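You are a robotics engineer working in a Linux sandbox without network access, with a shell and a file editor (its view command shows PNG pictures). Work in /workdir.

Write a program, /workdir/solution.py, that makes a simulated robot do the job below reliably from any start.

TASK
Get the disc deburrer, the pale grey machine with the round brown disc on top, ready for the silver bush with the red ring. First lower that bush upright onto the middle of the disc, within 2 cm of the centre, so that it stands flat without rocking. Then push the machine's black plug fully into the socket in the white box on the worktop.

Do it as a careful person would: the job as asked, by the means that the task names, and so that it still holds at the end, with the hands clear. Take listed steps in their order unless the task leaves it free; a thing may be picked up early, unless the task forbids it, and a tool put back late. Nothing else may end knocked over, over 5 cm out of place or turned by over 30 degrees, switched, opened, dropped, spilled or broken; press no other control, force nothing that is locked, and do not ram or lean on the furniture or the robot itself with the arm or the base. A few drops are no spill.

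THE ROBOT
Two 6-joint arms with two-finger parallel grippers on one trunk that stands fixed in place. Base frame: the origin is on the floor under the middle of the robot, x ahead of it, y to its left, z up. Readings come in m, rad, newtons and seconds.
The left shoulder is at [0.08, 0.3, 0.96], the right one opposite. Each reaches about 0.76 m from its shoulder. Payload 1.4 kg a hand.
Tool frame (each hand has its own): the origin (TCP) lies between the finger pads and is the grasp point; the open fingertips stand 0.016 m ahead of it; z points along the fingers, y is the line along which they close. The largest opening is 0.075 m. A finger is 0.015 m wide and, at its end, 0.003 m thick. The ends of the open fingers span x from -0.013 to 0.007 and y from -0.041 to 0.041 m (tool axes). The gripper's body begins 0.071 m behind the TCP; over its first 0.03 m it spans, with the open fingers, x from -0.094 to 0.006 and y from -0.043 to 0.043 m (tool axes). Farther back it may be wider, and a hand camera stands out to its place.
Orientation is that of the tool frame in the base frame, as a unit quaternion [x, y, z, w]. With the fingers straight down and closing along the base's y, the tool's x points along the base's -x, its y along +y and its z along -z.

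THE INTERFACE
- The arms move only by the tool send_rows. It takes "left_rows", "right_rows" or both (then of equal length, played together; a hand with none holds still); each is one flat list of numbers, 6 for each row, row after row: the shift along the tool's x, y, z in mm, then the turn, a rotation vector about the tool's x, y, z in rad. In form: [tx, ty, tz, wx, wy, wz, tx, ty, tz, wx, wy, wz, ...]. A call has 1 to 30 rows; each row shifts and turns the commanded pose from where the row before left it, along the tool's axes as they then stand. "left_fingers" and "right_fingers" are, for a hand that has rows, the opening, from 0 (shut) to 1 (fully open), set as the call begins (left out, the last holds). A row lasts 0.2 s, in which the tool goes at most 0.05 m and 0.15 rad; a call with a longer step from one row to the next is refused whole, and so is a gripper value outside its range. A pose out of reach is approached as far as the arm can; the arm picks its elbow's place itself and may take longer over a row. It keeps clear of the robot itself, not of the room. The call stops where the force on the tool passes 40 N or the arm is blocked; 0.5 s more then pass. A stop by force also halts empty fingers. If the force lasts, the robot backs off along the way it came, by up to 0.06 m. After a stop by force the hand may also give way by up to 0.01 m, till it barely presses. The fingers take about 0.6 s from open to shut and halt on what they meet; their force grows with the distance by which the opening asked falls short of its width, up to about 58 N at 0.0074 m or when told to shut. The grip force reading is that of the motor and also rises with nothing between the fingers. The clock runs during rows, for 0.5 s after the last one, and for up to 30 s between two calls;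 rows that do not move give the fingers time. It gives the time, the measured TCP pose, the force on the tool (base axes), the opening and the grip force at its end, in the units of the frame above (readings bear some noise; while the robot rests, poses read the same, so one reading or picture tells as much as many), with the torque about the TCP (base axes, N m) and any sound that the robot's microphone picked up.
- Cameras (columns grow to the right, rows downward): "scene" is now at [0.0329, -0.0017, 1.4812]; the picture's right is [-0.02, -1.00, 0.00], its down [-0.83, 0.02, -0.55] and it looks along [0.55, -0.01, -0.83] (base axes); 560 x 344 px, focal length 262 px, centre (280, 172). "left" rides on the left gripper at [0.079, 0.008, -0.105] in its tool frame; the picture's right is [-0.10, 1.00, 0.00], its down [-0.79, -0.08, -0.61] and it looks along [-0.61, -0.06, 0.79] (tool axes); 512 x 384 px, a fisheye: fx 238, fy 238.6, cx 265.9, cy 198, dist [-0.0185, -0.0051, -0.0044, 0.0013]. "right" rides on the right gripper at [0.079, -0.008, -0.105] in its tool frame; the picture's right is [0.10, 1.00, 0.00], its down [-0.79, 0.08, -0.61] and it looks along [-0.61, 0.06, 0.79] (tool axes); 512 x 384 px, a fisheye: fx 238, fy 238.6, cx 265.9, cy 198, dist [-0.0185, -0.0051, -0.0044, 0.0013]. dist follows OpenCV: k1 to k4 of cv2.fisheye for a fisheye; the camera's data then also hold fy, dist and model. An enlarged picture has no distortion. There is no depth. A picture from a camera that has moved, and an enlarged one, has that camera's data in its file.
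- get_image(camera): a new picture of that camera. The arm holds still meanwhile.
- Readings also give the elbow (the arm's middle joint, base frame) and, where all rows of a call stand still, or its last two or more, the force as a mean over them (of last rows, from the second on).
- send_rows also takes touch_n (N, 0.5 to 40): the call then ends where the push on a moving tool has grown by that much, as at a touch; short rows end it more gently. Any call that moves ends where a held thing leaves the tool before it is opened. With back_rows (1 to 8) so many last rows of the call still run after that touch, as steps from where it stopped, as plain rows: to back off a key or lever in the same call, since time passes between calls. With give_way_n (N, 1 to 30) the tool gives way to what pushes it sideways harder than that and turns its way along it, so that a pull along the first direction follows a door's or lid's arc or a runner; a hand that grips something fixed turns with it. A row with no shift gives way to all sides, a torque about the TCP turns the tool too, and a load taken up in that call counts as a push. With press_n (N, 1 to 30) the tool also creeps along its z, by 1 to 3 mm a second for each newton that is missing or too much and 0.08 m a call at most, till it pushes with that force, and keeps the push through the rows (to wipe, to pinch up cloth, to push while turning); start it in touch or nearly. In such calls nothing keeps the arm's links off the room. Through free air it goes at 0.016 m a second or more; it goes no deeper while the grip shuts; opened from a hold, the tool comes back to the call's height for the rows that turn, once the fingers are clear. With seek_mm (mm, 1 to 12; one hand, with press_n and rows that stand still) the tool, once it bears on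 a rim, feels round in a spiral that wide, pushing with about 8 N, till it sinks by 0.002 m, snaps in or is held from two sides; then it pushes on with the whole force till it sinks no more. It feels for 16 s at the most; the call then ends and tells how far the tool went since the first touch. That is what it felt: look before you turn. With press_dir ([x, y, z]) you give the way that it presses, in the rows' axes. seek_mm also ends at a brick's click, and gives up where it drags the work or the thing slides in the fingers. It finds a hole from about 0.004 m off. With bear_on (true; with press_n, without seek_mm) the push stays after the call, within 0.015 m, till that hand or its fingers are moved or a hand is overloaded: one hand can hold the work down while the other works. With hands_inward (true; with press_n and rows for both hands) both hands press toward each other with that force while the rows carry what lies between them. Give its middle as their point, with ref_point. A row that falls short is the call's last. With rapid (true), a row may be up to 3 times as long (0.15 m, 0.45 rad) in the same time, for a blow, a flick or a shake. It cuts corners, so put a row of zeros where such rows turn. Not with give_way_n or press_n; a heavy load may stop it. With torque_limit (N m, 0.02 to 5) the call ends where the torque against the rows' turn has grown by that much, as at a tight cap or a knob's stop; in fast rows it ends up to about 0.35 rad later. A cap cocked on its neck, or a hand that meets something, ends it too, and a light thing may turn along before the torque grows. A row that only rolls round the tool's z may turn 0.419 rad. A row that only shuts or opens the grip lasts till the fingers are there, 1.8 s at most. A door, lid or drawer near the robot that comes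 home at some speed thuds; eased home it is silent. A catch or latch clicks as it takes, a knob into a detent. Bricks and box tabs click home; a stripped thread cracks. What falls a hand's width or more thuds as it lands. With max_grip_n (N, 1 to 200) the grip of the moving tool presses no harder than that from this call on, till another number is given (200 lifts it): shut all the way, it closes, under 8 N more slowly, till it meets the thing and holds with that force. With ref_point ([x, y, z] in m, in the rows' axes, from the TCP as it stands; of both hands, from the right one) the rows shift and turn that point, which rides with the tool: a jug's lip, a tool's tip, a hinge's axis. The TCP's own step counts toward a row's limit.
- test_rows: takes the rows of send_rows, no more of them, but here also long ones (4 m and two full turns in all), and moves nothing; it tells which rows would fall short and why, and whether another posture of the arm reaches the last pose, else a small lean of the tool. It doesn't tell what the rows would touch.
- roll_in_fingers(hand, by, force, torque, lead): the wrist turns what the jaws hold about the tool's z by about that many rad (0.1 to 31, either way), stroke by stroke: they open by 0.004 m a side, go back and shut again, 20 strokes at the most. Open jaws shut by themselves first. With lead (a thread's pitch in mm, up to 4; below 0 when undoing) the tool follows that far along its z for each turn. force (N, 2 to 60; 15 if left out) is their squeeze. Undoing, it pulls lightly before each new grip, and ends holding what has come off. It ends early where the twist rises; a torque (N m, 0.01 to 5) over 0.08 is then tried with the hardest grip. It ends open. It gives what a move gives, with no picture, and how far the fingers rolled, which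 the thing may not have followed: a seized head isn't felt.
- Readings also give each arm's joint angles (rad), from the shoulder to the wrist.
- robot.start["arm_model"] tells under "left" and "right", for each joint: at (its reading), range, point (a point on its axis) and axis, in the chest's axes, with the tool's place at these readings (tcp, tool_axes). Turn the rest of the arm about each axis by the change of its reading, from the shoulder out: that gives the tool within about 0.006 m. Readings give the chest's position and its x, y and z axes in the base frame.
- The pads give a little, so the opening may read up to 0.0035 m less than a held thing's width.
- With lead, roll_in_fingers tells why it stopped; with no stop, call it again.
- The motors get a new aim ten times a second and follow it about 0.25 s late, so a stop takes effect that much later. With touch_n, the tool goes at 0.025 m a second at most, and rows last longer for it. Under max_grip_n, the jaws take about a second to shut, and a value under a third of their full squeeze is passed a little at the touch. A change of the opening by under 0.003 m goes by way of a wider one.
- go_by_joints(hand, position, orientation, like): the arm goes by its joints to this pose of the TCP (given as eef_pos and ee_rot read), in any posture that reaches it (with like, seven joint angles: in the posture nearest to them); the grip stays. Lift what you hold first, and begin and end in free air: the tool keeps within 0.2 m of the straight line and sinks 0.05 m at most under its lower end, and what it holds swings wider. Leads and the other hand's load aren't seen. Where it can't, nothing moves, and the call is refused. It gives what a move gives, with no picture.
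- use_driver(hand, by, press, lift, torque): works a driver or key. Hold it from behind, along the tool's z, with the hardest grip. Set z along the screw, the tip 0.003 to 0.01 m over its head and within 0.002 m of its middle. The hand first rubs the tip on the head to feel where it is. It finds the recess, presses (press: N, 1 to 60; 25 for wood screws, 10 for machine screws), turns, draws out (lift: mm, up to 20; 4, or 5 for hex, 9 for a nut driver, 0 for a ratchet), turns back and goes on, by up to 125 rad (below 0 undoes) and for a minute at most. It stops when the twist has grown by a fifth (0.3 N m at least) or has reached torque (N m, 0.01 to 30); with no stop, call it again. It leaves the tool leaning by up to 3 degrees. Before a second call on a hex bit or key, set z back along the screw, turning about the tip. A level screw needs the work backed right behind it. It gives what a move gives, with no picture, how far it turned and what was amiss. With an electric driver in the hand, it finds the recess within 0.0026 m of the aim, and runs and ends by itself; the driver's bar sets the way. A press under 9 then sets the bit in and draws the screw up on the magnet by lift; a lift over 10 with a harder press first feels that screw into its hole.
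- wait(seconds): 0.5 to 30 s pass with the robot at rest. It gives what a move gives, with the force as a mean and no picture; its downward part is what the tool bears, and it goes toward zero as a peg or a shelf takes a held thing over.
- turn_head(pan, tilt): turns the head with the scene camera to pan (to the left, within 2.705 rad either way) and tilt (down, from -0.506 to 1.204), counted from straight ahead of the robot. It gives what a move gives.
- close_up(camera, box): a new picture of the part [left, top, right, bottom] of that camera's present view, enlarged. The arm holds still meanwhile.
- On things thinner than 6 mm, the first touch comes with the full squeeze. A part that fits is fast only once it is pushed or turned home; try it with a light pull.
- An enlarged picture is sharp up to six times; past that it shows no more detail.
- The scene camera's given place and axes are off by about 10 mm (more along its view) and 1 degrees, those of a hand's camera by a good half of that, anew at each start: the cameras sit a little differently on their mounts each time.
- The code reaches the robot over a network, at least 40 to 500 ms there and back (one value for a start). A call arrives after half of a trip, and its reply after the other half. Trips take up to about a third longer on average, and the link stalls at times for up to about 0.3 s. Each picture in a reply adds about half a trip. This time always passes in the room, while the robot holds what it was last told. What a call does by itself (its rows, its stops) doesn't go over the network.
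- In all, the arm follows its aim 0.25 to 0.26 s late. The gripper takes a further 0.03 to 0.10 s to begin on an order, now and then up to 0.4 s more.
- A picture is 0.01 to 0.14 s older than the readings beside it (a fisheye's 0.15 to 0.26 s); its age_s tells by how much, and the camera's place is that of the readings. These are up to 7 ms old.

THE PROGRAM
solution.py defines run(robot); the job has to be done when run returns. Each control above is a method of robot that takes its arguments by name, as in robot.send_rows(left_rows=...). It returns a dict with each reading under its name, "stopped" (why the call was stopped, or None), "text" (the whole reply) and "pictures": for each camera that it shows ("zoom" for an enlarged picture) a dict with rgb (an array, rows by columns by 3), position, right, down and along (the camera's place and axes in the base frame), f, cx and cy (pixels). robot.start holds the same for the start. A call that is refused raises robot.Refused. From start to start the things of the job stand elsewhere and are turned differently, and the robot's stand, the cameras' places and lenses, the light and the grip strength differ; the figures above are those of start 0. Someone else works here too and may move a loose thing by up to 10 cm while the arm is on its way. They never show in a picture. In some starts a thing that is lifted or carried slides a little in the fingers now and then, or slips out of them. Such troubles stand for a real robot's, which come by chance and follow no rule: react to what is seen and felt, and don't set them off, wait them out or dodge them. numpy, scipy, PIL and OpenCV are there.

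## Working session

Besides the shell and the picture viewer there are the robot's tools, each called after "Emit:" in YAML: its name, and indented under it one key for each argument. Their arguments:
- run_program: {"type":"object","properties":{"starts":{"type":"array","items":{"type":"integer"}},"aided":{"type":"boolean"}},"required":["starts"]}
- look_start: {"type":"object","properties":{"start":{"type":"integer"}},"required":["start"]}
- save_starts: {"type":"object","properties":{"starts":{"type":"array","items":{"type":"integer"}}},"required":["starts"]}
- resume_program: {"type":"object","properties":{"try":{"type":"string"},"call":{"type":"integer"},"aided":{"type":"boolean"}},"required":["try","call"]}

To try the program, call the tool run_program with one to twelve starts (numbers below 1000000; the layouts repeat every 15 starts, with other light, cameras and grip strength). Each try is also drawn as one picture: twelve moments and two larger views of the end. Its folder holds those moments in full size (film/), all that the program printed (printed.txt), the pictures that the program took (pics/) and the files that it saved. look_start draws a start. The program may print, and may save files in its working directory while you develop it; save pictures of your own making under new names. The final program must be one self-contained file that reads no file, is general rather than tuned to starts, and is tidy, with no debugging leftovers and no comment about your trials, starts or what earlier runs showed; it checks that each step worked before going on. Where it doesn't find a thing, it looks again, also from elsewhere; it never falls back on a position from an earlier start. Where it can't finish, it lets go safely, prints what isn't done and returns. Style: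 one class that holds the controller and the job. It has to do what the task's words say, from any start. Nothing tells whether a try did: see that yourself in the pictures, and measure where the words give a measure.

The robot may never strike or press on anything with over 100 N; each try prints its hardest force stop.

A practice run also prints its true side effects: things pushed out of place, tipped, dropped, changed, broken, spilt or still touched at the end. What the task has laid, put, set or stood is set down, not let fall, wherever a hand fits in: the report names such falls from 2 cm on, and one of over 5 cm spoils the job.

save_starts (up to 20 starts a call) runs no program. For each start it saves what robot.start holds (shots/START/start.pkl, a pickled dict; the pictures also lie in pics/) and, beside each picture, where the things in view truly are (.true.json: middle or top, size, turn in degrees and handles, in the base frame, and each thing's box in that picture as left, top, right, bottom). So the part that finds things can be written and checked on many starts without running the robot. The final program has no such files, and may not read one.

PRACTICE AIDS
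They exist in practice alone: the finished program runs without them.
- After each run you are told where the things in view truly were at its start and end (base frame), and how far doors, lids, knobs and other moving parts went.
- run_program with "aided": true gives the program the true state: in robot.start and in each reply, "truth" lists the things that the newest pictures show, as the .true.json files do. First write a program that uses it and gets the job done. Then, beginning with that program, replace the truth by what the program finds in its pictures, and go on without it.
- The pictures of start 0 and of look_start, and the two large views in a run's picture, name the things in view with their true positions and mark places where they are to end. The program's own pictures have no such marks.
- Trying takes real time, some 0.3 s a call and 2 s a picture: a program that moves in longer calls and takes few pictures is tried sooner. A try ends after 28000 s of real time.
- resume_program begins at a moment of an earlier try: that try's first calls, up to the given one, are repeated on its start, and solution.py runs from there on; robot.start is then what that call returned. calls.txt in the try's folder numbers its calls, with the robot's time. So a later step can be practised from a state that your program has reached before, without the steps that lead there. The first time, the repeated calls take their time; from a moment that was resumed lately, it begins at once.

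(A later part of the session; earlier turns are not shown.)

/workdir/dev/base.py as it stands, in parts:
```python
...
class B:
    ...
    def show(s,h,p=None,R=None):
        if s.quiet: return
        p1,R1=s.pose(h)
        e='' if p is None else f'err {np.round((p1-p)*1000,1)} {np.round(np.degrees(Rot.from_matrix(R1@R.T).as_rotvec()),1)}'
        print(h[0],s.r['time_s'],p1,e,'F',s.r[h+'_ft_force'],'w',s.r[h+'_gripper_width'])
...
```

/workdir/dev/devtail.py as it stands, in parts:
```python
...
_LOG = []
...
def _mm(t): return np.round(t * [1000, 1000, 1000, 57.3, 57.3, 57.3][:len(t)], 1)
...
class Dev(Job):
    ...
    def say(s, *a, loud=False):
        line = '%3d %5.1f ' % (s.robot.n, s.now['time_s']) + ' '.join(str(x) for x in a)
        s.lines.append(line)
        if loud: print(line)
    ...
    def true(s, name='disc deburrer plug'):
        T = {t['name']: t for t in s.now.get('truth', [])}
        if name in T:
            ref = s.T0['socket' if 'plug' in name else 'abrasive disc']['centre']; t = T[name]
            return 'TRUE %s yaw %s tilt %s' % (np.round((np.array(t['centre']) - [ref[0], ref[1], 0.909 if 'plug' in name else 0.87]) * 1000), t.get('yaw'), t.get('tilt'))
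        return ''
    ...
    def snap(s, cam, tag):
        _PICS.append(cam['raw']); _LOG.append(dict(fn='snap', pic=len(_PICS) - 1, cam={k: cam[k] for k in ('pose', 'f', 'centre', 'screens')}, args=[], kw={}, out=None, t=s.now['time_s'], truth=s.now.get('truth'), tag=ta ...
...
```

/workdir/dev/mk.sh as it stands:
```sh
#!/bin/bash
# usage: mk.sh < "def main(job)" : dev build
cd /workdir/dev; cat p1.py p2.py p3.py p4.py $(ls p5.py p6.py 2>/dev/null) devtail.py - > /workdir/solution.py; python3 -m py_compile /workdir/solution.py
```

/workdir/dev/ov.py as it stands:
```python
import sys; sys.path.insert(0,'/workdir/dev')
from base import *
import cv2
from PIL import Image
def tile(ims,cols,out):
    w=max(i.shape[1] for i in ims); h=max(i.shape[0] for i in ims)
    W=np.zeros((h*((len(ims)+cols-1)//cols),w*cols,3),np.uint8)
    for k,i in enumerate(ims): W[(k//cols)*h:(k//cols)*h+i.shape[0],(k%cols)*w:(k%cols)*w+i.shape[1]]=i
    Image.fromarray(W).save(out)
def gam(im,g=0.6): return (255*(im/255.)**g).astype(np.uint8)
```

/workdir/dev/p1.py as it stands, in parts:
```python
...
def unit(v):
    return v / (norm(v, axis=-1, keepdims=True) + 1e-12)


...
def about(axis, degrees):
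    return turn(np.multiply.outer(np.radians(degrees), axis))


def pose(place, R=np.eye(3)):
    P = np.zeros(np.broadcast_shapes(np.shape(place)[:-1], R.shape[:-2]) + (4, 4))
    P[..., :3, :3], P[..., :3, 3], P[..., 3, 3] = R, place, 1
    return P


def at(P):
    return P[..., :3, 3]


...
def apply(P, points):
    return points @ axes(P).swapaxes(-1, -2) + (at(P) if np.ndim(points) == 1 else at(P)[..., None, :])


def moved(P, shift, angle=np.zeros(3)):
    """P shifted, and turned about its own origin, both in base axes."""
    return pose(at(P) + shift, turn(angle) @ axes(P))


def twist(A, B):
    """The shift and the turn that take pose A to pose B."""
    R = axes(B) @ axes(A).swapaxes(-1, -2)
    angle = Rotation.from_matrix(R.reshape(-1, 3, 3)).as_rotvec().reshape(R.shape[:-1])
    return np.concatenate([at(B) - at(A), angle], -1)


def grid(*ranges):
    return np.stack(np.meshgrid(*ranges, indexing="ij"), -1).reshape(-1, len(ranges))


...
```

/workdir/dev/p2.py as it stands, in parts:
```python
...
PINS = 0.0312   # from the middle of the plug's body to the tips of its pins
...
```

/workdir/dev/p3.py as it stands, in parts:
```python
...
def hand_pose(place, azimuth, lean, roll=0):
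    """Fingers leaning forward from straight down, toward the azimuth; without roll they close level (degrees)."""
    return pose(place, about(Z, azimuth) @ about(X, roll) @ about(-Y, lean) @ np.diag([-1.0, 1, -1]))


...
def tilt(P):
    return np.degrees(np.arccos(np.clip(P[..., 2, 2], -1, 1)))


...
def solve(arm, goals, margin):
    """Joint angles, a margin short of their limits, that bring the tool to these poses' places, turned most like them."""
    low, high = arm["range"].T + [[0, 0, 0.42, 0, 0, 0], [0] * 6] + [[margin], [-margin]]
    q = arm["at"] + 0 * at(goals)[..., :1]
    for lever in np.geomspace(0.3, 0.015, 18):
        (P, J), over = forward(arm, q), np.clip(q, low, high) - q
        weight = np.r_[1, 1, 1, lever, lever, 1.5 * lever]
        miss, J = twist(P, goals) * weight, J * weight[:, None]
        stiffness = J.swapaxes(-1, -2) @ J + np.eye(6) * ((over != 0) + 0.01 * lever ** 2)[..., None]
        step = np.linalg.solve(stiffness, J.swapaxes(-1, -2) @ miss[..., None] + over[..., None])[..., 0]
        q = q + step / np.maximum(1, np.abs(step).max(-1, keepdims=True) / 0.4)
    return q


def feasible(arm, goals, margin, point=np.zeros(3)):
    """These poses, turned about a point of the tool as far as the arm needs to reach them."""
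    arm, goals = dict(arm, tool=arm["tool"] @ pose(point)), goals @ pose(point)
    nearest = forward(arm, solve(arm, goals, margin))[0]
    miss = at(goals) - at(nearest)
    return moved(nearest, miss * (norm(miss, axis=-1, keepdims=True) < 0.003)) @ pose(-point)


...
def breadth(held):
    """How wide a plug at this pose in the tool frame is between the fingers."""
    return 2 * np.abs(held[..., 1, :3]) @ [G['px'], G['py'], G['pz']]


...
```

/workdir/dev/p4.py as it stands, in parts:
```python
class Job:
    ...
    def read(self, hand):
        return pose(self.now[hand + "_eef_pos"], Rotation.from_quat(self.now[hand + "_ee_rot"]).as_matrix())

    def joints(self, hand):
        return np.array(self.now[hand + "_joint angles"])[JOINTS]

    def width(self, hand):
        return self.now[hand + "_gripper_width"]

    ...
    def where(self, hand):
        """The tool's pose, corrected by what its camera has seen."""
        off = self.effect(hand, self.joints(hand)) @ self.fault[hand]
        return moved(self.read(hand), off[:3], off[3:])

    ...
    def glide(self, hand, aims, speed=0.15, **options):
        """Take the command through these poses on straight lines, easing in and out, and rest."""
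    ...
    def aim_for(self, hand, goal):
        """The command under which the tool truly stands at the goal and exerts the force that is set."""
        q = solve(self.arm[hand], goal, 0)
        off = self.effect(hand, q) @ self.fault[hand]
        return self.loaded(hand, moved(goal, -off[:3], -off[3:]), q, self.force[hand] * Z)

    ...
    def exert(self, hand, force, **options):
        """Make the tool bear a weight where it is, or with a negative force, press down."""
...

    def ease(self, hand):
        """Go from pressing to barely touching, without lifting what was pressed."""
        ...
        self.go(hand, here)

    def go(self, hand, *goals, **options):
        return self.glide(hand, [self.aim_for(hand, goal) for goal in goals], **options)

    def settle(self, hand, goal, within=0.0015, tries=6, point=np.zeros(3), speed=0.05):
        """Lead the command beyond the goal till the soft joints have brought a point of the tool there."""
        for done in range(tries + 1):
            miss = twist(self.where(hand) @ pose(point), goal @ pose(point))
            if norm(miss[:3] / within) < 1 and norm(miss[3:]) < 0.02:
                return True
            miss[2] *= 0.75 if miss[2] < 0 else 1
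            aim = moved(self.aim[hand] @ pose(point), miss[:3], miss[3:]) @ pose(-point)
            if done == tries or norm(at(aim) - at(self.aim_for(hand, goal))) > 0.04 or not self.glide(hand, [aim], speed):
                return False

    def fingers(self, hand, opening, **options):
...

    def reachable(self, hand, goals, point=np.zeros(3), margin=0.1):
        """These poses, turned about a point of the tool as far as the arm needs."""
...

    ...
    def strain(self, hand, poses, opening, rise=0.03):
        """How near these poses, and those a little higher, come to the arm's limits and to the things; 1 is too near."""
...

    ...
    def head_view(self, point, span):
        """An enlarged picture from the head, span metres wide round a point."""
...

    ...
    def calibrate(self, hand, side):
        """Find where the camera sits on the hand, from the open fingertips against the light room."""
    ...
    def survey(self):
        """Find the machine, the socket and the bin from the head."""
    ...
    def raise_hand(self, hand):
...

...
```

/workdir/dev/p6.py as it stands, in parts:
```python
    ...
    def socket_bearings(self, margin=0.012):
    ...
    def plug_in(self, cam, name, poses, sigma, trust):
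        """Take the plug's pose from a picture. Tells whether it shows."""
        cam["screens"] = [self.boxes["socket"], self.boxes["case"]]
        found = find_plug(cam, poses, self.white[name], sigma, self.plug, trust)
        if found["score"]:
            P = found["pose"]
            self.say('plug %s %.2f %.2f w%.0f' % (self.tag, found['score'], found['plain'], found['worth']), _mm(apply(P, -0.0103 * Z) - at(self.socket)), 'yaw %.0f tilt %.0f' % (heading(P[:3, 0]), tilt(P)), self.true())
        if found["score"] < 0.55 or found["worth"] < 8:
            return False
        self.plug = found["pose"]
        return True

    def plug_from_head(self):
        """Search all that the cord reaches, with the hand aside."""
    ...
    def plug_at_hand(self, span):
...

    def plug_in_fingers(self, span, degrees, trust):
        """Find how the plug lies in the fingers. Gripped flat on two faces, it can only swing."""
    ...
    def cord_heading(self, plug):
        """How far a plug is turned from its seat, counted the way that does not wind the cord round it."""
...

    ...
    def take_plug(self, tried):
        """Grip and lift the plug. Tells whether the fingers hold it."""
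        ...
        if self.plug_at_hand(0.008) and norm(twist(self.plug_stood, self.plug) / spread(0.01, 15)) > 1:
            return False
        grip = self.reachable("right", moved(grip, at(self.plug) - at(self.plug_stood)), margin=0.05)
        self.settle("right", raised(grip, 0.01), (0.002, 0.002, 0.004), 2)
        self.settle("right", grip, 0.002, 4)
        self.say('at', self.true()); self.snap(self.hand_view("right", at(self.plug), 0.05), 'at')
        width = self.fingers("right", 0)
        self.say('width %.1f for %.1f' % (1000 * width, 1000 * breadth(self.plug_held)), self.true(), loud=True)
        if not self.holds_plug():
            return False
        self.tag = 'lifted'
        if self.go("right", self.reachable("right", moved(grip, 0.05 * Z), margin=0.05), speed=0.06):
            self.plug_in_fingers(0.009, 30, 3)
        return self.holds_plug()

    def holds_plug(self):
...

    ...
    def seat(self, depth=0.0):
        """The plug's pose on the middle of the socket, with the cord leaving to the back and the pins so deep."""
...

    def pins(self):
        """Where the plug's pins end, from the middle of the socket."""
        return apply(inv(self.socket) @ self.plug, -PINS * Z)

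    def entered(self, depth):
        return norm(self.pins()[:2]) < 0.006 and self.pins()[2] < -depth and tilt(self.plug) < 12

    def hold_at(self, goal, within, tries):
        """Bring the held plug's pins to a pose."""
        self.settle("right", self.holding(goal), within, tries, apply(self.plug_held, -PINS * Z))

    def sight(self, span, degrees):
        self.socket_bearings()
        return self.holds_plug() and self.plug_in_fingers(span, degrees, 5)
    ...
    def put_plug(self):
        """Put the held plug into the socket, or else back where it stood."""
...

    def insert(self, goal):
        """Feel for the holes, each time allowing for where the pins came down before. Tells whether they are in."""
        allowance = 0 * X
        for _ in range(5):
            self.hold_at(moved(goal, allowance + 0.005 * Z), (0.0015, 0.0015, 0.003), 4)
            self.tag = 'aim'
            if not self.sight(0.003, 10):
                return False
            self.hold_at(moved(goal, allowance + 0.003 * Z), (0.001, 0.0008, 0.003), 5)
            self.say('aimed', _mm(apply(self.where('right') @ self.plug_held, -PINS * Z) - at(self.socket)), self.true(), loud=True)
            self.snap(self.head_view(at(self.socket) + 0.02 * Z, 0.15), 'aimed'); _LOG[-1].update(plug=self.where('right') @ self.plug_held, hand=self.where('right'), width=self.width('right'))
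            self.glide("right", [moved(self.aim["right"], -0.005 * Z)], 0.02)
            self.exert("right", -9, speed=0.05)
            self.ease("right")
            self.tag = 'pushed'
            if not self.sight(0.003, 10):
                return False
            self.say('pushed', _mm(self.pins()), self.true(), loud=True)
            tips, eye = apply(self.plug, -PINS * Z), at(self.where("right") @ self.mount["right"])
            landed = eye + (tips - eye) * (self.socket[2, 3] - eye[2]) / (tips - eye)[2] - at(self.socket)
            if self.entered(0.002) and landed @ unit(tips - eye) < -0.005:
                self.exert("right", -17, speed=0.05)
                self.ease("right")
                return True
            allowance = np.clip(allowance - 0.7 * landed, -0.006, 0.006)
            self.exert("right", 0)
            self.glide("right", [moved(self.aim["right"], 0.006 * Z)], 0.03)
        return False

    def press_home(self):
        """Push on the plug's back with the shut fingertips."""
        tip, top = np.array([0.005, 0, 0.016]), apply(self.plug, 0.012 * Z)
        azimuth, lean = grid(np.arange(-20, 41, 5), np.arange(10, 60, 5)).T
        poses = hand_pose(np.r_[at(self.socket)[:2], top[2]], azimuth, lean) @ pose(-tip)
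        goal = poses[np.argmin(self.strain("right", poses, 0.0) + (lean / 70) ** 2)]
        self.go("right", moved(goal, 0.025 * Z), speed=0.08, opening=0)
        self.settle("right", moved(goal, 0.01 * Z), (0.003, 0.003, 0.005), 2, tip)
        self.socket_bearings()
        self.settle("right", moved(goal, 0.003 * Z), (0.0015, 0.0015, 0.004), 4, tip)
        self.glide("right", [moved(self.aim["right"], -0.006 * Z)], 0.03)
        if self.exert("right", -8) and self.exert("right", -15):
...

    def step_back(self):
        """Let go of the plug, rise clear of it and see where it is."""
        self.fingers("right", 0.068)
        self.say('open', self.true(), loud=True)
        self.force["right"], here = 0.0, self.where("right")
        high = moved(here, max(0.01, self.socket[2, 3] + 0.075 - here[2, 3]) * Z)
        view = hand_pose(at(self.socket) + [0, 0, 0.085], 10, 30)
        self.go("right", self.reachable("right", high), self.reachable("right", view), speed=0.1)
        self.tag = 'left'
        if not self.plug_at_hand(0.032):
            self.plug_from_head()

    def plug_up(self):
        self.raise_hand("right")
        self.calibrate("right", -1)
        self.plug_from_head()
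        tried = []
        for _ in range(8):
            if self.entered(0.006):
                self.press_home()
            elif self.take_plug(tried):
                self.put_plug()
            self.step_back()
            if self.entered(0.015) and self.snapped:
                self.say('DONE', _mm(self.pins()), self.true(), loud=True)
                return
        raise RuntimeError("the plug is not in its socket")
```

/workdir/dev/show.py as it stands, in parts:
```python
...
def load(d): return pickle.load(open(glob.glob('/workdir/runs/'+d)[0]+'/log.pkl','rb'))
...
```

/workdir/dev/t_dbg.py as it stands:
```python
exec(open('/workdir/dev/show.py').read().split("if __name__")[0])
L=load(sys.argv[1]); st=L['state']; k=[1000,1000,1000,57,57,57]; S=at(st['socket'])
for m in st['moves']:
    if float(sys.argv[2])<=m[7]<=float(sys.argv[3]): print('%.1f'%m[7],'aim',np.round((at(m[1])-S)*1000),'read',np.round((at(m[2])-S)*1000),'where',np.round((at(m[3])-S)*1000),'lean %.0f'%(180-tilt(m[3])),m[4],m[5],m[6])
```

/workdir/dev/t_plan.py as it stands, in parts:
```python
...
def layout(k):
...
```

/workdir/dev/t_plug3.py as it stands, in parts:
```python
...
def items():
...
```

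```bash
cd /workdir/dev; python3 show.py 420 '043_start3@0,1,4,7,9,12'; cat > t_x.py <<'E'
exec(open('/workdir/dev/show.py').read().split("if __name__")[0])
L=load('043_start3'); st=L['state']; H=st['plug_held']
for m in st['moves']: print(np.round(np.degrees(twist(st['socket']@pose(0*Z,about(Z,90)),m[3]@H)[3:]),1), np.round(np.degrees(twist(st['socket']@pose(0*Z,about(Z,90)),m[1]@H)[3:]),1), np.round(m[4],2))
print(np.degrees(st['fault']['right'][:6]), st['fault']['right'][6:]*1000)
E
python3 t_x.py
```

```text
[ 1.5 -5.  -2.2] [-5.2  5.9 -1.9] [ 0.17  0.99  0.61  1.32  0.78 -1.29]
[ 1.4 -6.8  0.1] [-5.3  5.1  0.9] [ 0.17  1.09  0.42  1.43  0.77 -1.35]
[ 1.7 -8.3  1.7] [-5.   3.   3.3] [ 0.16  1.08  0.43  1.42  0.76 -1.39]
[ 1.9 -9.   2.6] [-4.8  0.8  5.7] [ 0.16  1.09  0.42  1.43  0.76 -1.41]
[ 2.3 -7.8 -0.3] [-4.7  1.1 -0.3] [ 0.16  0.91  0.8   1.2   0.76 -1.34]
[ 2.  -5.9 -0.2] [-4.8  4.1 -0.2] [ 0.16  1.01  0.58  1.35  0.76 -1.34]
[ 2.1 -6.8 -0.3] [-4.5  6.1 -0.4] [ 0.16  1.12  0.35  1.45  0.76 -1.34]
[ 3.  -7.7 -0.6] [-4.   6.7 -1.1] [ 0.16  1.07  0.44  1.39  0.75 -1.33]
[ 2.8 -6.  -0.9] [-3.4  7.3 -1.7] [ 0.16  1.1   0.4   1.43  0.75 -1.33]
[ 2.9 -6.  -1.1] [-7.2 11.2 -2.4] [ 0.16  1.1   0.4   1.42  0.75 -1.32]
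[ 3.  -5.7 -1.2] [-7.2 11.2 -2.4] [ 0.16  1.1   0.4   1.42  0.75 -1.32]
[ 2.8 -5.4 -1.5] [-7.2 11.2 -2.4] [ 0.16  1.11  0.39  1.43  0.75 -1.31]
[ 2.7 -5.2 -2. ] [-7.2 11.2 -2.4] [ 0.15  1.1   0.41  1.41  0.75 -1.3 ]
[-0.98 -0.15 -2.34 -1.89  0.14  0.33] [-31.17 -12.35  -7.35]
```

View /workdir/dev/t.png

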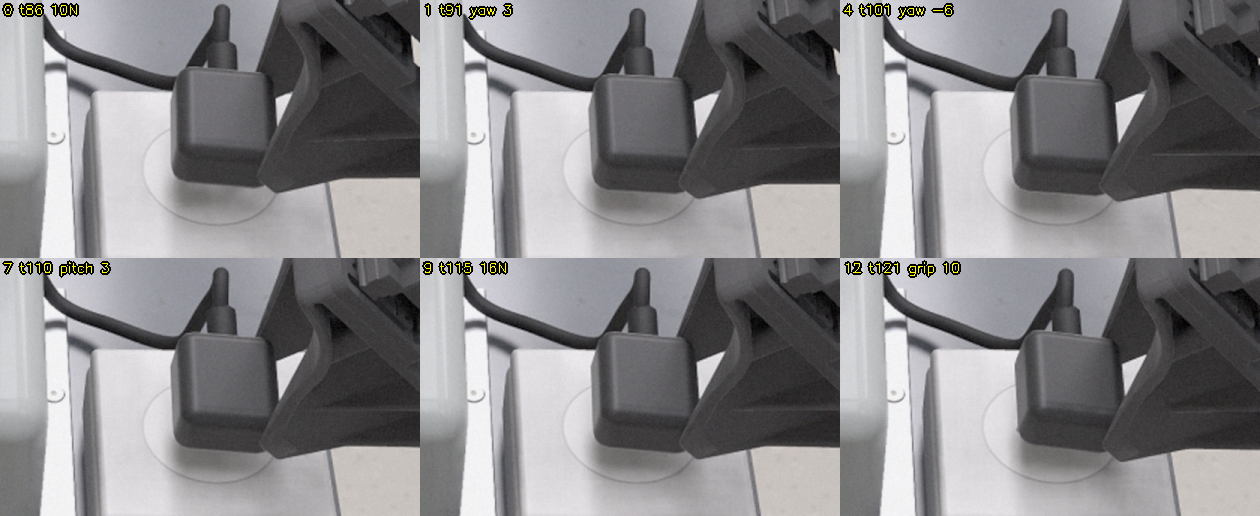

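```bash
cd /workdir/dev; cat > exp14.py <<'E'
RESUME=('041_start3',47)
def main(job):
    h='right'; S=at(job.socket); pins=apply(job.plug_held,-PINS*Z)
    def look(tag):
        job.snap(job.head_view(S+0.02*Z,0.15),tag); print(tag,job.true(),'%.1f'%(1000*job.width(h)),_mm(twist(job.read(h),job.aim[h])),np.round(job.joints(h)[2:4],2),job.now['right_ft_force'])
    def rot(axis,deg):
        c=apply(job.where(h),pins)-at(job.where(h))+at(job.read(h))
        job.glide(h,[pose(c,about(axis,deg))@pose(-c)@job.aim[h]],0.05)
    job.force[h]=-1.5; job.exert(h,-10,speed=0.05); look('10N')
    for d in (4,): rot(Z,d); look('yaw %d'%d)
    job.ease(h); look('eased')
    job.step_back(); look('back')
    job.press_home(); look('pressed')
    job.step_back(); print(job.snapped, job.pins())
E
bash mk.sh < exp14.py
```

```text
(no output)
```

Emit:
resume_program:
  try: "041_start3"
  call: 47
  aided: true

```text
start 3: the program ran to its end; ended at 136 s after 26 calls; force stops 0; side effects: none; picture: runs/044_start3/film.png
truly, at the start (base frame, m): red-ringed short bush middle [0.515, 0.207, 0.899], turned -164.0 degrees; abrasive disc middle [0.597, 0.05, 0.961], turned to 0.0 degrees (shut 0.0, open 360.0); disc deburrer plug middle [0.651, -0.085, 0.891], turned 25.0 degrees; socket middle [0.557, -0.097, 0.898], turned 90.0 degrees; reject bin middle [0.64, 0.31, 0.915], turned 90.0 degrees; suction head middle [0.595, -0.48, 0.89], turned 90.0 degrees; vent button middle [0.595, -0.48, 0.922], slid to -0.0 (shut 0.0, open 0.003); disc deburrer cord middle [0.653, -0.094, 0.887]; black nest plate middle [0.499, -0.687, 0.8], turned 90.0 degrees
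truly, at the end (base frame, m): red-ringed short bush middle [0.515, 0.207, 0.899], turned -164.0 degrees; abrasive disc middle [0.597, 0.05, 0.961], turned to 0.0 degrees (shut 0.0, open 360.0); disc deburrer plug middle [0.557, -0.097, 0.915], turned 90.0 degrees; socket middle [0.557, -0.097, 0.898], turned 90.0 degrees; disc deburrer cord middle [0.621, -0.081, 0.896]; reject bin middle [0.64, 0.31, 0.915], turned 90.0 degrees; machined bush middle [0.8, -0.092, 0.902], turned 90.0 degrees; finished part carrier middle [0.8, -0.06, 0.876], turned 90.0 degrees; machined bush middle [0.868, -0.092, 0.902], turned 90.0 degrees; machined bush middle [0.868, -0.027, 0.902], turned 90.0 degrees; square cover plate middle [0.876, -0.26, 0.871], turned 86.0 degrees; parts scale middle [0.87, 0.14, 0.879], turned 90.0 degrees; square cover plate middle [0.878, -0.365, 0.871], turned 91.0 degrees
truly, parts that move: abrasive disc turns from 0 (shut) to 360 (open) degrees: 0 at the start, 0 to 0 on the way, 0 at the end; vent button slides from 0 (shut) to 3 (open) mm: -0 at the start, -0 to -0 on the way, -0 at the end
10N TRUE [-2. -1. 19.] yaw 87.0 tilt 6 39.1 [-14.1 -14.6 -45.3  -6.    6.8  -0.9] [0.6 1.3] [-2.5, -0.9, 8.0]
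yaw 4 TRUE [-3. -1. 16.] yaw 90.0 tilt 8 39.1 [-18.2 -16.4 -45.6  -6.3   7.3  -0.4] [0.4 1.4] [6.5, 1.0, 11.1]
eased TRUE [-3. -1. 16.] yaw 90.0 tilt 9 39.1 [-6.  -4.  -6.8 -1.7  1.8 -0.2] [0.5 1.4] [-2.9, 0.4, 0.9]
 54  95.1 open TRUE [-1. -1. 17.] yaw 90.0 tilt 5
back TRUE [-1. -1. 17.] yaw 90.0 tilt 5 68.2 [-0.5  1.2 -3.2 -0.2  0.1 -0.4] [0.6 1.1] [2.7, 0.0, 2.8]
 67 125.7 SEND right False stopped in row 12 (right hand): the arm was blocked (hand on something outside); the  []
pressed TRUE [0. 0. 6.] yaw 90.0 tilt 2 0.0 [0. 0. 0. 0. 0. 0.] [1.1 0.8] [0.4, 0.8, -1.6]
 70 129.8 open TRUE [0. 0. 6.] yaw 90.0 tilt 2
False [-0. -0. -0.]
```

```bash
cd /workdir/dev; cat ../runs/044_start3/lines.txt | cut -c1-200; tail -14 ../runs/044_start3/calls.txt | cut -c1-220; python3 t_dbg.py 044_start3 105 130; grep -h -A3 -B3 -i "snap" ../runs/02[0-4]*/lines.txt | cut -c1-200 | head -60
```

```text
 54  95.1 open TRUE [-1. -1. 17.] yaw 90.0 tilt 5
 57 107.3 bearings right True 0.69 0.53 [ 4.2  1.6 -0.1  0.6 -0.4 -0.2]
 58 107.3 plug left 0.67 0.61 w15 [ 3.5  0.7 11.6] yaw 87 tilt 6 TRUE [-1. -1. 17.] yaw 90.0 tilt 5
 61 115.4 settle right True 1 [-0.3 -0.5  1.4 -0.1 -0.   0.1] lead [ 1.  -2.1  5.1  0.4 -0.7  0.2]
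 62 115.4 bearings right True 0.84 0.44 [0.1 2.3 1.2 0.1 0.  0.1]
 63 117.4 settle right True 1 [ 0.9 -0.1  3.   0.1 -0.1  0.4] lead [ 0.5 -1.9  4.6  0.2 -0.6 -0.2]
 67 125.7 SEND right False stopped in row 12 (right hand): the arm was blocked (hand on something outside); the  []
 70 129.8 open TRUE [0. 0. 6.] yaw 90.0 tilt 2
 72 135.2 bearings right True 0.75 0.40 [-0.1 -2.  -1.4 -0.2  0.3 -0.1]
 73 135.2 plug left 0.75 0.73 w20 [-1.8 -0.4  6.4] yaw 89 tilt 3 TRUE [0. 0. 6.] yaw 90.0 tilt 2
60 113.5 s send_rows
61 115.4 s send_rows
62 115.6 s close_up
63 117.4 s send_rows
64 118.8 s send_rows
65 120.4 s send_rows
66 122.0 s send_rows
67 125.7 s send_rows
68 127.3 s send_rows
69 127.6 s close_up
70 129.8 s send_rows
71 135.2 s send_rows
72 135.5 s close_up
73 136.1 s close_up
107.3 aim [15. 16. 73.] read [15. 15. 76.] where [-0. -2. 87.] lean 36 [0.38 0.88 0.58 1.15 1.66 0.15] [2.7, 0.0, 2.8] 0.0682
113.5 aim [ 5. 12. 63.] read [ 5. 15. 59.] where [-5.  1. 69.] lean 34 [0.38 0.82 0.75 1.07 1.58 0.  ] [-0.4, 0.3, 0.4] 0.0
115.4 aim [ 6. 10. 56.] read [ 5. 12. 51.] where [-5. -2. 61.] lean 35 [ 0.37  0.78  0.86  0.98  1.58 -0.01] [5.0, 2.3, 1.4] 0.0
117.4 aim [ 6.  8. 49.] read [ 5. 10. 44.] where [-4. -2. 56.] lean 35 [ 0.37  0.77  0.9   0.95  1.57 -0.01] [6.9, 4.5, 1.7] 0.0
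118.8 aim [ 6.  8. 43.] read [ 6. 10. 44.] where [-3. -2. 55.] lean 36 [ 0.37  0.76  0.93  0.93  1.57 -0.01] [-0.3, 0.9, -0.1] 0.0
120.4 aim [-17.  -1.   2.] read [ 5. 10. 41.] where [-4. -2. 53.] lean 35 [ 0.37  0.75  0.94  0.92  1.57 -0.02] [-0.2, 0.6, 5.8] 0.0
122.0 aim [-37.  -8. -34.] read [ 5. 12. 33.] where [-4.  0. 44.] lean 34 [ 0.37  0.77  0.93  0.93  1.57 -0.01] [-2.0, -0.4, 11.9] 0.0
125.7 aim [29. 22. 22.] read [29. 22. 22.] where [21. 10. 38.] lean 48 [ 0.37  0.65  1.29  0.45  1.57 -0.  ] [4.0, 0.9, 0.9] 0.0
127.3 aim [ 5. 10. 78.] read [-5.  5. 69.] where [-14.  -6.  83.] lean 41 [ 0.37  0.58  1.14  0.78  1.57 -0.02] [0.4, 0.8, -1.6] 0.0
129.8 aim [-5.  5. 69.] read [-6.  5. 71.] where [-15.  -6.  85.] lean 41 [ 0.37  0.58  1.13  0.79  1.58 -0.01] [-2.1, -0.7, -2.6] 0.0685
129 170.2 -8 tip [-0.9  0.1 30.3] lag 49 [2.1, 0.8, 9.3] TRUE [-1.  0.  9.] yaw 90.0 tilt 2
130 171.7 -14 tip [-1.1 -1.4 26.5] lag 82 [-0.2, -1.2, 15.6] TRUE [0. 0. 8.] yaw 90.0 tilt 1
131 173.0 -18 tip [-1.8 -1.8 23. ] lag 103 [-4.5, -1.9, 18.3] TRUE [0. 0. 7.] yaw 90.0 tilt 1
132 174.2 SEND right True None ['heard: snap']
132 174.2 -21 tip [-3.1 -0.9 16. ] lag 114 [-1.0, -1.0, 22.1] TRUE [0. 0. 3.] yaw 90.0 tilt 0
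--
199 349.2 -14 tip [-0.3  0.9 26.4] lag 80 [-2.2, -0.1, 13.5] TRUE [0. 0. 8.] yaw 90.0 tilt 2
200 350.7 -18 tip [-0.9  1.  24. ] lag 101 [-4.3, -0.3, 19.1] TRUE [0. 1. 7.] yaw 90.0 tilt 2
201 352.3 -21 tip [-1.8  0.4 20.8] lag 115 [-2.1, -0.4, 25.1] TRUE [0. 1. 7.] yaw 90.0 tilt 2
202 353.8 SEND right True None ['heard: snap']
202 353.8 -24 tip [-2.9 -1.  11.2] lag 123 [-3.2, 0.1, 24.6] TRUE [0. 0. 3.] yaw 90.0 tilt 0
--
 70  95.1 -14 tip [-0.6 -0.5 26.8] lag 78 [-4.6, -2.1, 10.6] TRUE [0. 0. 8.] yaw 90.0 tilt 1
 71  96.4 -18 tip [-0.6 -0.6 23.9] lag 100 [-3.9, -1.6, 17.4] TRUE [0. 0. 7.] yaw 90.0 tilt 1
 72  97.7 -21 tip [-1.5 -0.7 20.1] lag 114 [-3.0, -0.9, 22.0] TRUE [0. 0. 7.] yaw 90.0 tilt 1
 73  99.0 SEND right True None ['heard: snap']
 73  99.0 -24 tip [-1.5 -0.9 13.6] lag 127 [-3.2, -0.3, 23.1] TRUE [0. 0. 3.] yaw 90.0 tilt 0
 75 103.1 open TRUE [0. 0. 3.] yaw 90.0 tilt 0
 77 105.2 bearings right True 0.78 0.43 [ 0.7 -2.1  0.2 -0.1  0.  -0.2]
--
203 300.6 -14 tip [-1.7 -1.3 23.1] lag 99 [-7.9, -0.7, 10.4] TRUE [0. 0. 8.] yaw 90.0 tilt 1
204 302.1 -18 tip [-1.2 -1.7 20.1] lag 127 [-1.9, -1.0, 16.9] TRUE [0. 0. 7.] yaw 90.0 tilt 1
205 303.4 -21 tip [-2.1 -2.4 15.8] lag 144 [-2.4, -0.1, 21.4] TRUE [0. 0. 7.] yaw 90.0 tilt 2
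206 304.8 SEND right True None ['heard: snap']
206 304.8 -24 tip [-2.1 -2.4  4.7] lag 157 [-1.8, 0.7, 24.4] TRUE [0. 0. 3.] yaw 90.0 tilt 1
208 309.3 open TRUE [0. 0. 3.] yaw 90.0 tilt 1
210 311.6 bearings right True 0.83 0.34 [-2.7 -3.8 -4.  -0.5  0.8 -0.3]
--
 72 123.9 -21 tip [-3.6 -2.8 22.1] lag 95 [-2.0, -0.4, 20.5] TRUE [0. 0. 7.] yaw 90.0 tilt 1
 73 125.5 -24 tip [-4.6 -3.1 17.1] lag 108 [-3.6, -0.5, 23.7] TRUE [0. 0. 7.] yaw 90.0 tilt 1
 74 127.0 -27 tip [-4.8 -3.5 13.9] lag 122 [-2.9, -0.2, 26.9] TRUE [0. 0. 7.] yaw 90.0 tilt 1
 75 128.6 SEND right False stopped in row 3 (right hand): the arm was blocked (hand on something outside); the commanded pose is now the measured one ['heard: snap', 'stopped in row 3 (right hand): th
 75 128.6 -30 tip [ 2.4 -0.1 23.6] lag 0 [-0.2, 0.2, 1.9] TRUE [0. 0. 3.] yaw 90.0 tilt 0
 77 132.5 open TRUE [0. 0. 3.] yaw 90.0 tilt 1
 79 134.8 bearings right True 0.79 0.43 [ 0.7 -1.5  0.6 -0.1 -0.1 -0.1]
```

```bash
cd /workdir/dev; sed -i 's/job.__dict__.update(load(d)\[.state.\]); x,y,e=lay\[k\]/job.__dict__.update(load(d)["state"]); job.now=job.last; x,y,e=lay[k]/' t_plan.py; cat > t_x.py <<'E'
exec(open('/workdir/dev/t_plan.py').read().split("if __name__")[0])
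job,e=layout(0); arm=job.arm['right']
for sx,sy in ((.557,-.097),(.557,-.147),(.557,-.247),(.607,-.147),(.607,-.197)):
  print(sx,sy)
  for az in (90,80,70,55):
    row=[]
    for lean in (30,40,50,55,60,65,70):
      for depth in (0,):
        pins=np.array([sx,sy,.909]); H=hand_pose(pins+[0,0,.033]-0.012*about(Z,az)@X,az,lean)@pose(-0.006*Z); p=apply(inv(H),pins)
        F=feasible(arm,H[None],0.08,p)[0]; t=np.degrees(twist(H,F)[3:])
        row.append('%5.1f/%4.1f'%(norm(t[:2]),t[2]))
    print('  az',az,*row)
E
python3 t_x.py; python3 t_plan.py | cut -c1-170
```

```text
 0 plan e -91 swivel 90 lean 35 h -4 yaw 12 roll -15 az 10 open 63 gap 0.4 short 0.0 seat 0.19 cost 2.12 [-21.3   0.    8.9] 25156
 1 plan e -99 swivel 90 lean 50 h -2 yaw 6 roll 0 az -3 open 55 gap 6.1 short 0.0 seat 2.54 cost 4.03 [14.8  0.   7.9] 22203
 2 plan e -55 swivel 90 lean 35 h -7 yaw 0 roll 0 az 34 open 51 gap 16.2 short 0.3 seat 0.26 cost 0.97 [-21.9   0.    5.9] 28997
 3 plan e -65 swivel 90 lean 35 h -7 yaw 0 roll -5 az 24 open 53 gap 8.9 short 0.0 seat 0.26 cost 1.05 [-21.9   0.    5.9] 28222
 4 plan e -1 swivel -0 lean 35 h -7 yaw 0 roll -5 az -2 open 49 gap 5.3 short 0.0 seat 0.20 cost 0.71 [-0.   3.4  5.9] 36751
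 5 plan e 141 swivel -58 lean 60 h -1 yaw 0 roll 20 az 83 open 69 gap -8.8 short 2.9 seat 2.30 cost 9.19 [0.7 0.5 7.5] 14033
 6 plan e 64 swivel -0 lean 40 h -7 yaw -6 roll 5 az 57 open 53 gap 7.8 short 0.0 seat 0.20 cost 0.72 [-0.   3.9  5.6] 27247
 7 plan e -78 swivel 90 lean 35 h -7 yaw 0 roll 0 az 11 open 51 gap 18.6 short 0.0 seat 0.31 cost 1.19 [14.5  0.   5.9] 25914
 8 plan e 137 swivel 0 lean 10 h -6 yaw -6 roll 10 az 132 open 55 gap 2.9 short 1.2 seat 0.09 cost 1.39 [-0.   1.   9.9] 18382
 9 plan e -117 swivel 90 lean 35 h -7 yaw 12 roll -10 az -15 open 61 gap 10.8 short 0.1 seat 0.67 cost 2.15 [14.5  0.   5.9] 20959
10 plan e 24 swivel -0 lean 25 h -8 yaw 0 roll 0 az 25 open 47 gap 18.1 short 0.0 seat 0.19 cost 0.45 [-0.   2.5  6.4] 38198
11 plan e 122 swivel -53 lean 50 h -6 yaw 0 roll 5 az 68 open 67 gap 5.7 short 1.2 seat 0.56 cost 2.54 [0.6 0.5 4.6] 22019
12 plan e 6 swivel -0 lean 40 h -7 yaw 0 roll -5 az 5 open 49 gap 9.0 short 0.0 seat 0.20 cost 0.77 [-0.   3.9  5.6] 36751
13 plan e -87 swivel 90 lean 40 h -7 yaw 0 roll 0 az 3 open 51 gap 17.8 short 0.4 seat 2.81 cost 3.53 [-22.    0.    5.6] 23646
14 plan e 193 swivel -90 lean 10 h -6 yaw 0 roll 10 az 104 open 55 gap 1.7 short 0.0 seat 0.18 cost 1.36 [-13.    0.    9.9] 9736
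1.0398237705230713Traceback (most recent call last):
  File "/workdir/dev/t_x.py", line 1, in <module>
    exec(open('/workdir/dev/t_plan.py').read().split("if __name__")[0])
    ~~~~^^^^^^^^^^^^^^^^^^^^^^^^^^^^^^^^^^^^^^^^^^^^^^^^^^^^^^^^^^^^^^^
  File "<string>", line 1
    exec(open('/workdir/dev/show.py').read().split("
                                                   ^
SyntaxError: unterminated string literal (detected at line 1)
```

```bash
cd /workdir/dev; sed -i '1s/.*/exec(open("\/workdir\/dev\/t_plan.py").read().rsplit("if __name__",1)[0])/' t_x.py; python3 t_x.py
```

```text
0.557 -0.097
  az 90   5.1/-0.8   2.3/-0.6   0.0/-0.0   0.0/-0.0   0.0/-0.0   0.0/-0.0   0.0/-0.0
  az 80   1.9/-0.3   0.0/-0.0   0.0/-0.0   0.0/-0.0   0.0/-0.0   0.0/-0.0   0.0/-0.0
  az 70   0.0/-0.0   0.0/-0.0   0.0/-0.0   0.0/ 0.0   0.0/-0.0   0.0/ 0.0   0.0/ 0.0
  az 55   0.0/-0.0   0.0/ 0.0   0.0/ 0.0   0.0/ 0.0   0.0/ 0.0   0.0/ 0.0   0.0/ 0.0
0.557 -0.147
  az 90   3.8/-0.7   2.0/-0.6   0.7/-0.3   0.2/-0.1   0.0/-0.0   0.0/-0.0   0.0/-0.0
  az 80   0.5/-0.1   0.0/-0.0   0.0/-0.0   0.0/-0.0   0.0/-0.0   0.0/-0.0   0.0/-0.0
  az 70   0.0/-0.0   0.0/-0.0   0.0/ 0.0   0.0/-0.0   0.0/-0.0   0.0/-0.0   0.0/-0.0
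  az 55   0.0/-0.0   0.0/-0.0   0.0/ 0.0   0.0/ 0.0   0.0/ 0.0   0.0/-0.0   0.0/ 0.0
0.557 -0.247
  az 90   5.6/-1.1   5.8/-1.7   6.2/-2.6   6.5/-3.2   6.9/-4.0   7.3/-5.0   7.7/-6.1
  az 80   1.6/-0.3   0.3/-0.1   0.0/-0.0   0.0/-0.0   0.0/-0.0   0.0/-0.0   0.1/-0.1
  az 70   0.0/-0.0   0.0/-0.0   0.0/-0.0   0.0/-0.0   0.0/-0.0   0.0/-0.0   0.0/-0.0
  az 55   0.0/-0.0   0.0/-0.0   0.0/-0.0   0.0/ 0.0   0.0/ 0.0   0.0/-0.0   0.0/-0.0
0.607 -0.147
  az 90  12.8/-2.1  10.7/-2.7   8.8/-3.2   7.8/-3.4   6.9/-3.5   5.9/-3.7   4.9/-3.8
  az 80   9.5/-1.4   6.0/-1.4   2.8/-0.9   1.3/-0.5   0.0/-0.0   0.0/-0.0   0.0/-0.0
  az 70   6.4/-0.9   1.7/-0.3   0.0/-0.0   0.0/-0.0   0.0/-0.0   0.0/-0.0   0.0/-0.0
  az 55   2.6/-0.3   0.0/-0.0   0.0/ 0.0   0.0/ 0.0   0.0/-0.0   0.0/ 0.0   0.0/-0.0
0.607 -0.197
  az 90  12.5/-2.1  11.2/-2.9  10.1/-3.7   9.5/-4.2   8.9/-4.7   8.2/-5.2   7.4/-5.9
  az 80   9.1/-1.4   6.4/-1.5   4.0/-1.4   2.8/-1.2   1.8/-0.9   0.9/-0.5   0.1/-0.1
  az 70   5.9/-0.8   1.8/-0.4   0.0/-0.0   0.0/-0.0   0.0/-0.0   0.0/-0.0   0.0/-0.0
  az 55   1.7/-0.2   0.0/-0.0   0.0/-0.0   0.0/-0.0   0.0/-0.0   0.0/-0.0   0.0/ 0.0
```

```bash
cd /workdir/dev; cat data.py; ls ../runs | tr '\n' ' '; python3 - <<'E'
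import pickle
d=pickle.load(open('plugs.pkl','rb')); print(type(d), len(d)); x=d[0] if isinstance(d,list) else list(d.items())[0]; print(type(x), [type(v) for v in x])
E
```

```text
import sys; sys.path.insert(0,'/workdir/dev')
import pickle, json, glob, numpy as np
from ov import tile, gam
np.set_printoptions(precision=2,suppress=True,linewidth=170)
def truth(s):
    return {t['name']:t for t in json.load(open(f'/workdir/shots/{s%15}/pics/000_scene.true.json'))['things']}
def pics(tags,run='012'):
    for d in sorted(glob.glob(f'/workdir/runs/{run}_start*')):
        s=int(d.split('start')[-1])
        for p in pickle.load(open(d+'/log.pkl','rb')):
            if p['tag'] in tags: yield s,p,truth(s)
002_start1 003_start0 004_start1 004_start10 004_start11 004_start12 004_start2 004_start3 004_start4 004_start5 004_start6 004_start7 004_start8 004_start9 005_start4 006_start4 007_start4 008_start4 009_start4 010_start4 011_start14 012_start15 012_start16 012_start17 012_start20 012_start21 012_start23 012_start24 012_start26 012_start28 012_start29 013_start44 013_start7 013_start8 014_start0 014_start10 014_start13 015_start10 016_start10 017_start10 017_start4 017_start8 018_start4 019_start4 020_start4 021_start4 022_start12 022_start25 022_start6 023_start12 024_start12 024_start13 024_start6 025_start6 026_start13 027_start13 028_start11 028_start5 028_start8 028_start9 029_start11 030_start5 030_start8 031_start11 031_start44 031_start5 032_start5 032_start8 033_start10 034_start3 035_start3 036_start3 037_start3 038_start3 039_start13 039_start3 040_start13 040_start8 041_start13 041_start3 042_start3 043_start3 044_start3 <class 'list'> 30
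<class 'tuple'> [<class 'int'>, <class 'str'>, <class 'dict'>, <class 'dict'>, <class 'dict'>, <class 'numpy.ndarray'>, <class 'numpy.float64'>]
```

```bash
cd /workdir/dev; cp p3.py p4.py p6.py old/; python3 - <<'E'
import re
def sub(f,a,b):
    s=open(f).read(); assert s.count(a)==1,(f,a,s.count(a)); open(f,'w').write(s.replace(a,b))
def between(f,a,b,new):
    s=open(f).read(); i=s.index(a); j=s.index(b,i) if b else len(s); open(f,'w').write(s[:i]+new+s[j:])
sub('p3.py','weight = np.r_[1, 1, 1, lever, lever, 1.5 * lever]','weight = np.r_[1, 1, 1, lever, lever, 2.5 * lever]')
sub('p4.py','''        return self.glide(hand, [self.aim_for(hand, goal) for goal in goals], **options)
''','''        """Go to these poses. Near full stretch the joints' friction reads as a great force: such a stop is not final."""
        for goal in goals:
            for tries in range(4):
                if self.glide(hand, [self.aim_for(hand, goal)], **options):
                    break
                if tries == 3 or self.joints(hand)[2] > 0.7:
                    return False
        return True
''')
sub('p4.py','''            if done == tries or norm(at(aim) - at(self.aim_for(hand, goal))) > 0.04 or not self.glide(hand, [aim], speed):
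                return False
''','''            if done == tries or norm(at(aim) - at(self.aim_for(hand, goal))) > 0.04:
                return False
            self.glide(hand, [aim], speed)
''')
sub('p6.py','''        self.plug = found["pose"]
        return True
''','''        self.plug, self.eye = found["pose"], at(cam["pose"])
        return True
''')
sub('p6.py','''        if not self.holds_plug():
            return False
        self.tag = 'lifted'
        if self.go("right", self.reachable("right", moved(grip, 0.05 * Z), margin=0.05), speed=0.06):
            self.plug_in_fingers(0.009, 30, 3)
        return self.holds_plug()
''','''        if not -0.003 < width - breadth(self.plug_held) < 0.0015:
            return False
        self.tag = 'lifted'
        self.go("right", self.reachable("right", moved(grip, 0.05 * Z), margin=0.2), speed=0.06)
        self.plug_in_fingers(0.009, 30, 3)
        return self.holds_plug()
''')
between('p6.py','    def pins(self):','    def hold_at','''    def pins(self):
        """Where the plug's pins end, from the middle of the socket, and the line of sight, along which that is unsure."""
        tips = apply(self.plug, -PINS * Z)
        return tips - at(self.socket), unit(tips - self.eye)

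    def sunk(self):
        """How deep the pins are in the socket."""
        tips, sight = self.pins()
        error = tips[:2] @ sight[:2] / (sight[:2] @ sight[:2])
        tips = tips - error * sight
        return -tips[2] * (abs(error) < 0.012 and norm(tips[:2]) < 0.004 and tilt(self.plug) < 18 and abs(self.cord_heading(self.plug)) < 15)

''')
between('p6.py','    def insert(self, goal):','    def step_back','''    def insert(self, goal):
        """Feel for the holes, each time allowing for where the pins came down before. Tells whether they are in."""
        allowance = 0 * X
        for _ in range(6):
            self.hold_at(moved(goal, allowance + 0.005 * Z), (0.0015, 0.0015, 0.003), 4)
            self.tag = 'aim'
            if not self.sight(0.003, 10):
                return False
            self.hold_at(moved(goal, allowance + 0.003 * Z), (0.001, 0.001, 0.003), 5)
            self.say('aimed', _mm(apply(self.where('right') @ self.plug_held, -PINS * Z) - at(self.socket)), self.true(), loud=True)
            self.snap(self.head_view(at(self.socket) + 0.02 * Z, 0.15), 'aimed'); _LOG[-1].update(plug=self.where('right') @ self.plug_held, hand=self.where('right'), width=self.width('right'))
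            self.glide("right", [moved(self.aim["right"], -0.005 * Z)], 0.02)
            self.exert("right", -10, speed=0.05)
            pins = pose(apply(self.read("right") @ self.plug_held, -PINS * Z))
            self.glide("right", [pins @ pose(0 * Z, R) @ inv(pins) @ self.aim["right"] for R in about(Z, np.array([5, -5, 0]))], 0.05)
            self.ease("right")
            self.tag = 'pushed'
            if not self.sight(0.003, 10):
                return False
            self.say('pushed', _mm(self.pins()[0]), 'sunk %.1f' % (1000 * self.sunk()), self.true(), loud=True)
            if self.sunk() > 0.004:
                return True
            tips, sight = self.pins()
            allowance = np.clip(allowance - 0.7 * (tips - sight * tips[2] / sight[2]), -0.006, 0.006)
            self.exert("right", 0)
            self.glide("right", [moved(self.aim["right"], 0.006 * Z)], 0.03)
        return False

    def press_home(self, force):
        """Push on the plug's back with the shut fingertips, gently at first and then briefly with this force."""
        tip, top = np.array([0.005, 0, 0.016]), apply(self.seat(self.sunk()), 0.012 * Z)
        azimuth, lean = grid(np.arange(-20, 41, 5), np.arange(10, 60, 5)).T
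        poses = hand_pose(top, azimuth, lean) @ pose(-tip)
        goal = poses[np.argmin(self.strain("right", poses, 0.0) + (lean / 70) ** 2)]
        self.go("right", moved(goal, 0.025 * Z), speed=0.08, opening=0)
        self.settle("right", moved(goal, 0.01 * Z), (0.003, 0.003, 0.005), 2, tip)
        self.socket_bearings()
        self.settle("right", moved(goal, 0.003 * Z), (0.0015, 0.0015, 0.004), 4, tip)
        self.glide("right", [moved(self.aim["right"], -0.006 * Z)], 0.03)
        if self.exert("right", -8) and self.exert("right", -16):
            self.say('tip', _mm(apply(self.where('right'), tip) - at(self.socket)), self.true(), loud=True)
            self.exert("right", -force, speed=0.24)
            self.say('pressed', self.now['right_ft_force'], _mm(apply(self.where('right'), tip) - at(self.socket)), self.true(), loud=True)
        self.force["right"] = 0.0
        self.go("right", self.reachable("right", moved(goal, 0.04 * Z)), speed=0.2)

''')
between('p6.py','    def step_back',None,'''    def step_back(self):
        """Let go of the plug, rise clear of it and see where it is."""
        self.fingers("right", max(0.06, self.width("right")))
        self.say('open', self.true(), loud=True)
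        self.force["right"], here = 0.0, self.where("right")
        high = moved(here, max(0.01, self.socket[2, 3] + 0.075 - here[2, 3]) * Z)
        view = hand_pose(at(self.socket) + [-0.01, 0, 0.08], 10, 35)
        self.go("right", self.reachable("right", high, margin=0.2), self.reachable("right", view, margin=0.2), speed=0.1)
        self.tag = 'left'
        self.plug = self.seat(0.01)
        if not (self.plug_at_hand(0.008) and self.sunk() > 0.003):
            self.plug_from_head()

    def plug_up(self):
        self.raise_hand("right")
        self.calibrate("right", -1)
        self.plug_from_head()
        tried, forces = [], [42, 38, 32]
        for _ in range(PLUG_TRIES):
            if self.sunk() > 0.003 and forces:
                self.press_home(forces.pop())
            elif self.take_plug(tried):
                self.put_plug()
            self.step_back()
            self.say('sunk %.1f' % (1000 * self.sunk()), loud=True)
            if self.sunk() > (0.015 if self.snapped else 0.018):
                self.say('DONE', self.true(), loud=True)
                return
        raise RuntimeError("the plug is not in its socket")
''')
E
cat > exp5.py <<'E'
PLUG_TRIES=3
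def main(job):
    job.survey(); job.plug_up()
E
cat > exp14.py <<'E'
RESUME=('044_start3',58)
def main(job):
    job.eye=at(job.where('right')@job.mount['right']); print(job.sunk())
    job.press_home(32); job.step_back(); print(job.snapped, job.sunk())
E
bash mk.sh < exp14.py
```

```text
(no output)
```

Emit:
resume_program:
  try: "044_start3"
  call: 58
  aided: true

```text
start 3: the program ran to its end; ended at 134 s after 15 calls; force stops 0; side effects: none; picture: runs/045_start3/film.png
truly, at the start (base frame, m): red-ringed short bush middle [0.515, 0.207, 0.899], turned -164.0 degrees; abrasive disc middle [0.597, 0.05, 0.961], turned to 0.0 degrees (shut 0.0, open 360.0); disc deburrer plug middle [0.651, -0.085, 0.891], turned 25.0 degrees; socket middle [0.557, -0.097, 0.898], turned 90.0 degrees; reject bin middle [0.64, 0.31, 0.915], turned 90.0 degrees; suction head middle [0.595, -0.48, 0.89], turned 90.0 degrees; vent button middle [0.595, -0.48, 0.922], slid to -0.0 (shut 0.0, open 0.003); disc deburrer cord middle [0.653, -0.094, 0.887]; black nest plate middle [0.499, -0.687, 0.8], turned 90.0 degrees
truly, at the end (base frame, m): red-ringed short bush middle [0.515, 0.207, 0.899], turned -164.0 degrees; abrasive disc middle [0.597, 0.05, 0.961], turned to 0.0 degrees (shut 0.0, open 360.0); disc deburrer plug middle [0.557, -0.097, 0.912], turned 90.0 degrees; socket middle [0.557, -0.097, 0.898], turned 90.0 degrees; disc deburrer cord middle [0.621, -0.081, 0.894]; reject bin middle [0.64, 0.31, 0.915], turned 90.0 degrees; machined bush middle [0.8, -0.092, 0.902], turned 90.0 degrees; finished part carrier middle [0.8, -0.06, 0.876], turned 90.0 degrees; machined bush middle [0.868, -0.092, 0.902], turned 90.0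 degrees; machined bush middle [0.868, -0.027, 0.902], turned 90.0 degrees; square cover plate middle [0.876, -0.26, 0.871], turned 86.0 degrees; parts scale middle [0.87, 0.14, 0.879], turned 90.0 degrees; square cover plate middle [0.878, -0.365, 0.871], turned 91.0 degrees
truly, parts that move: abrasive disc turns from 0 (shut) to 360 (open) degrees: 0 at the start, 0 to 0 on the way, 0 at the end; vent button slides from 0 (shut) to 3 (open) mm: -0 at the start, -0 to -0 on the way, -0 at the end
0.0033545789398708057
 66 120.6 tip [-0.2  2.4 28.2] TRUE [0. 0. 8.] yaw 90.0 tilt 1
 67 122.4 SEND right False stopped in row 5 (right hand): the arm was blocked (hand on something outside); the c ['heard: snap']
 67 122.4 pressed [5.3, 2.3, 3.7] [ 4.8  6.6 24.5] TRUE [0. 0. 3.] yaw 90.0 tilt 0
 69 128.4 open TRUE [0. 0. 3.] yaw 90.0 tilt 0
True 0.020660658562615404
```

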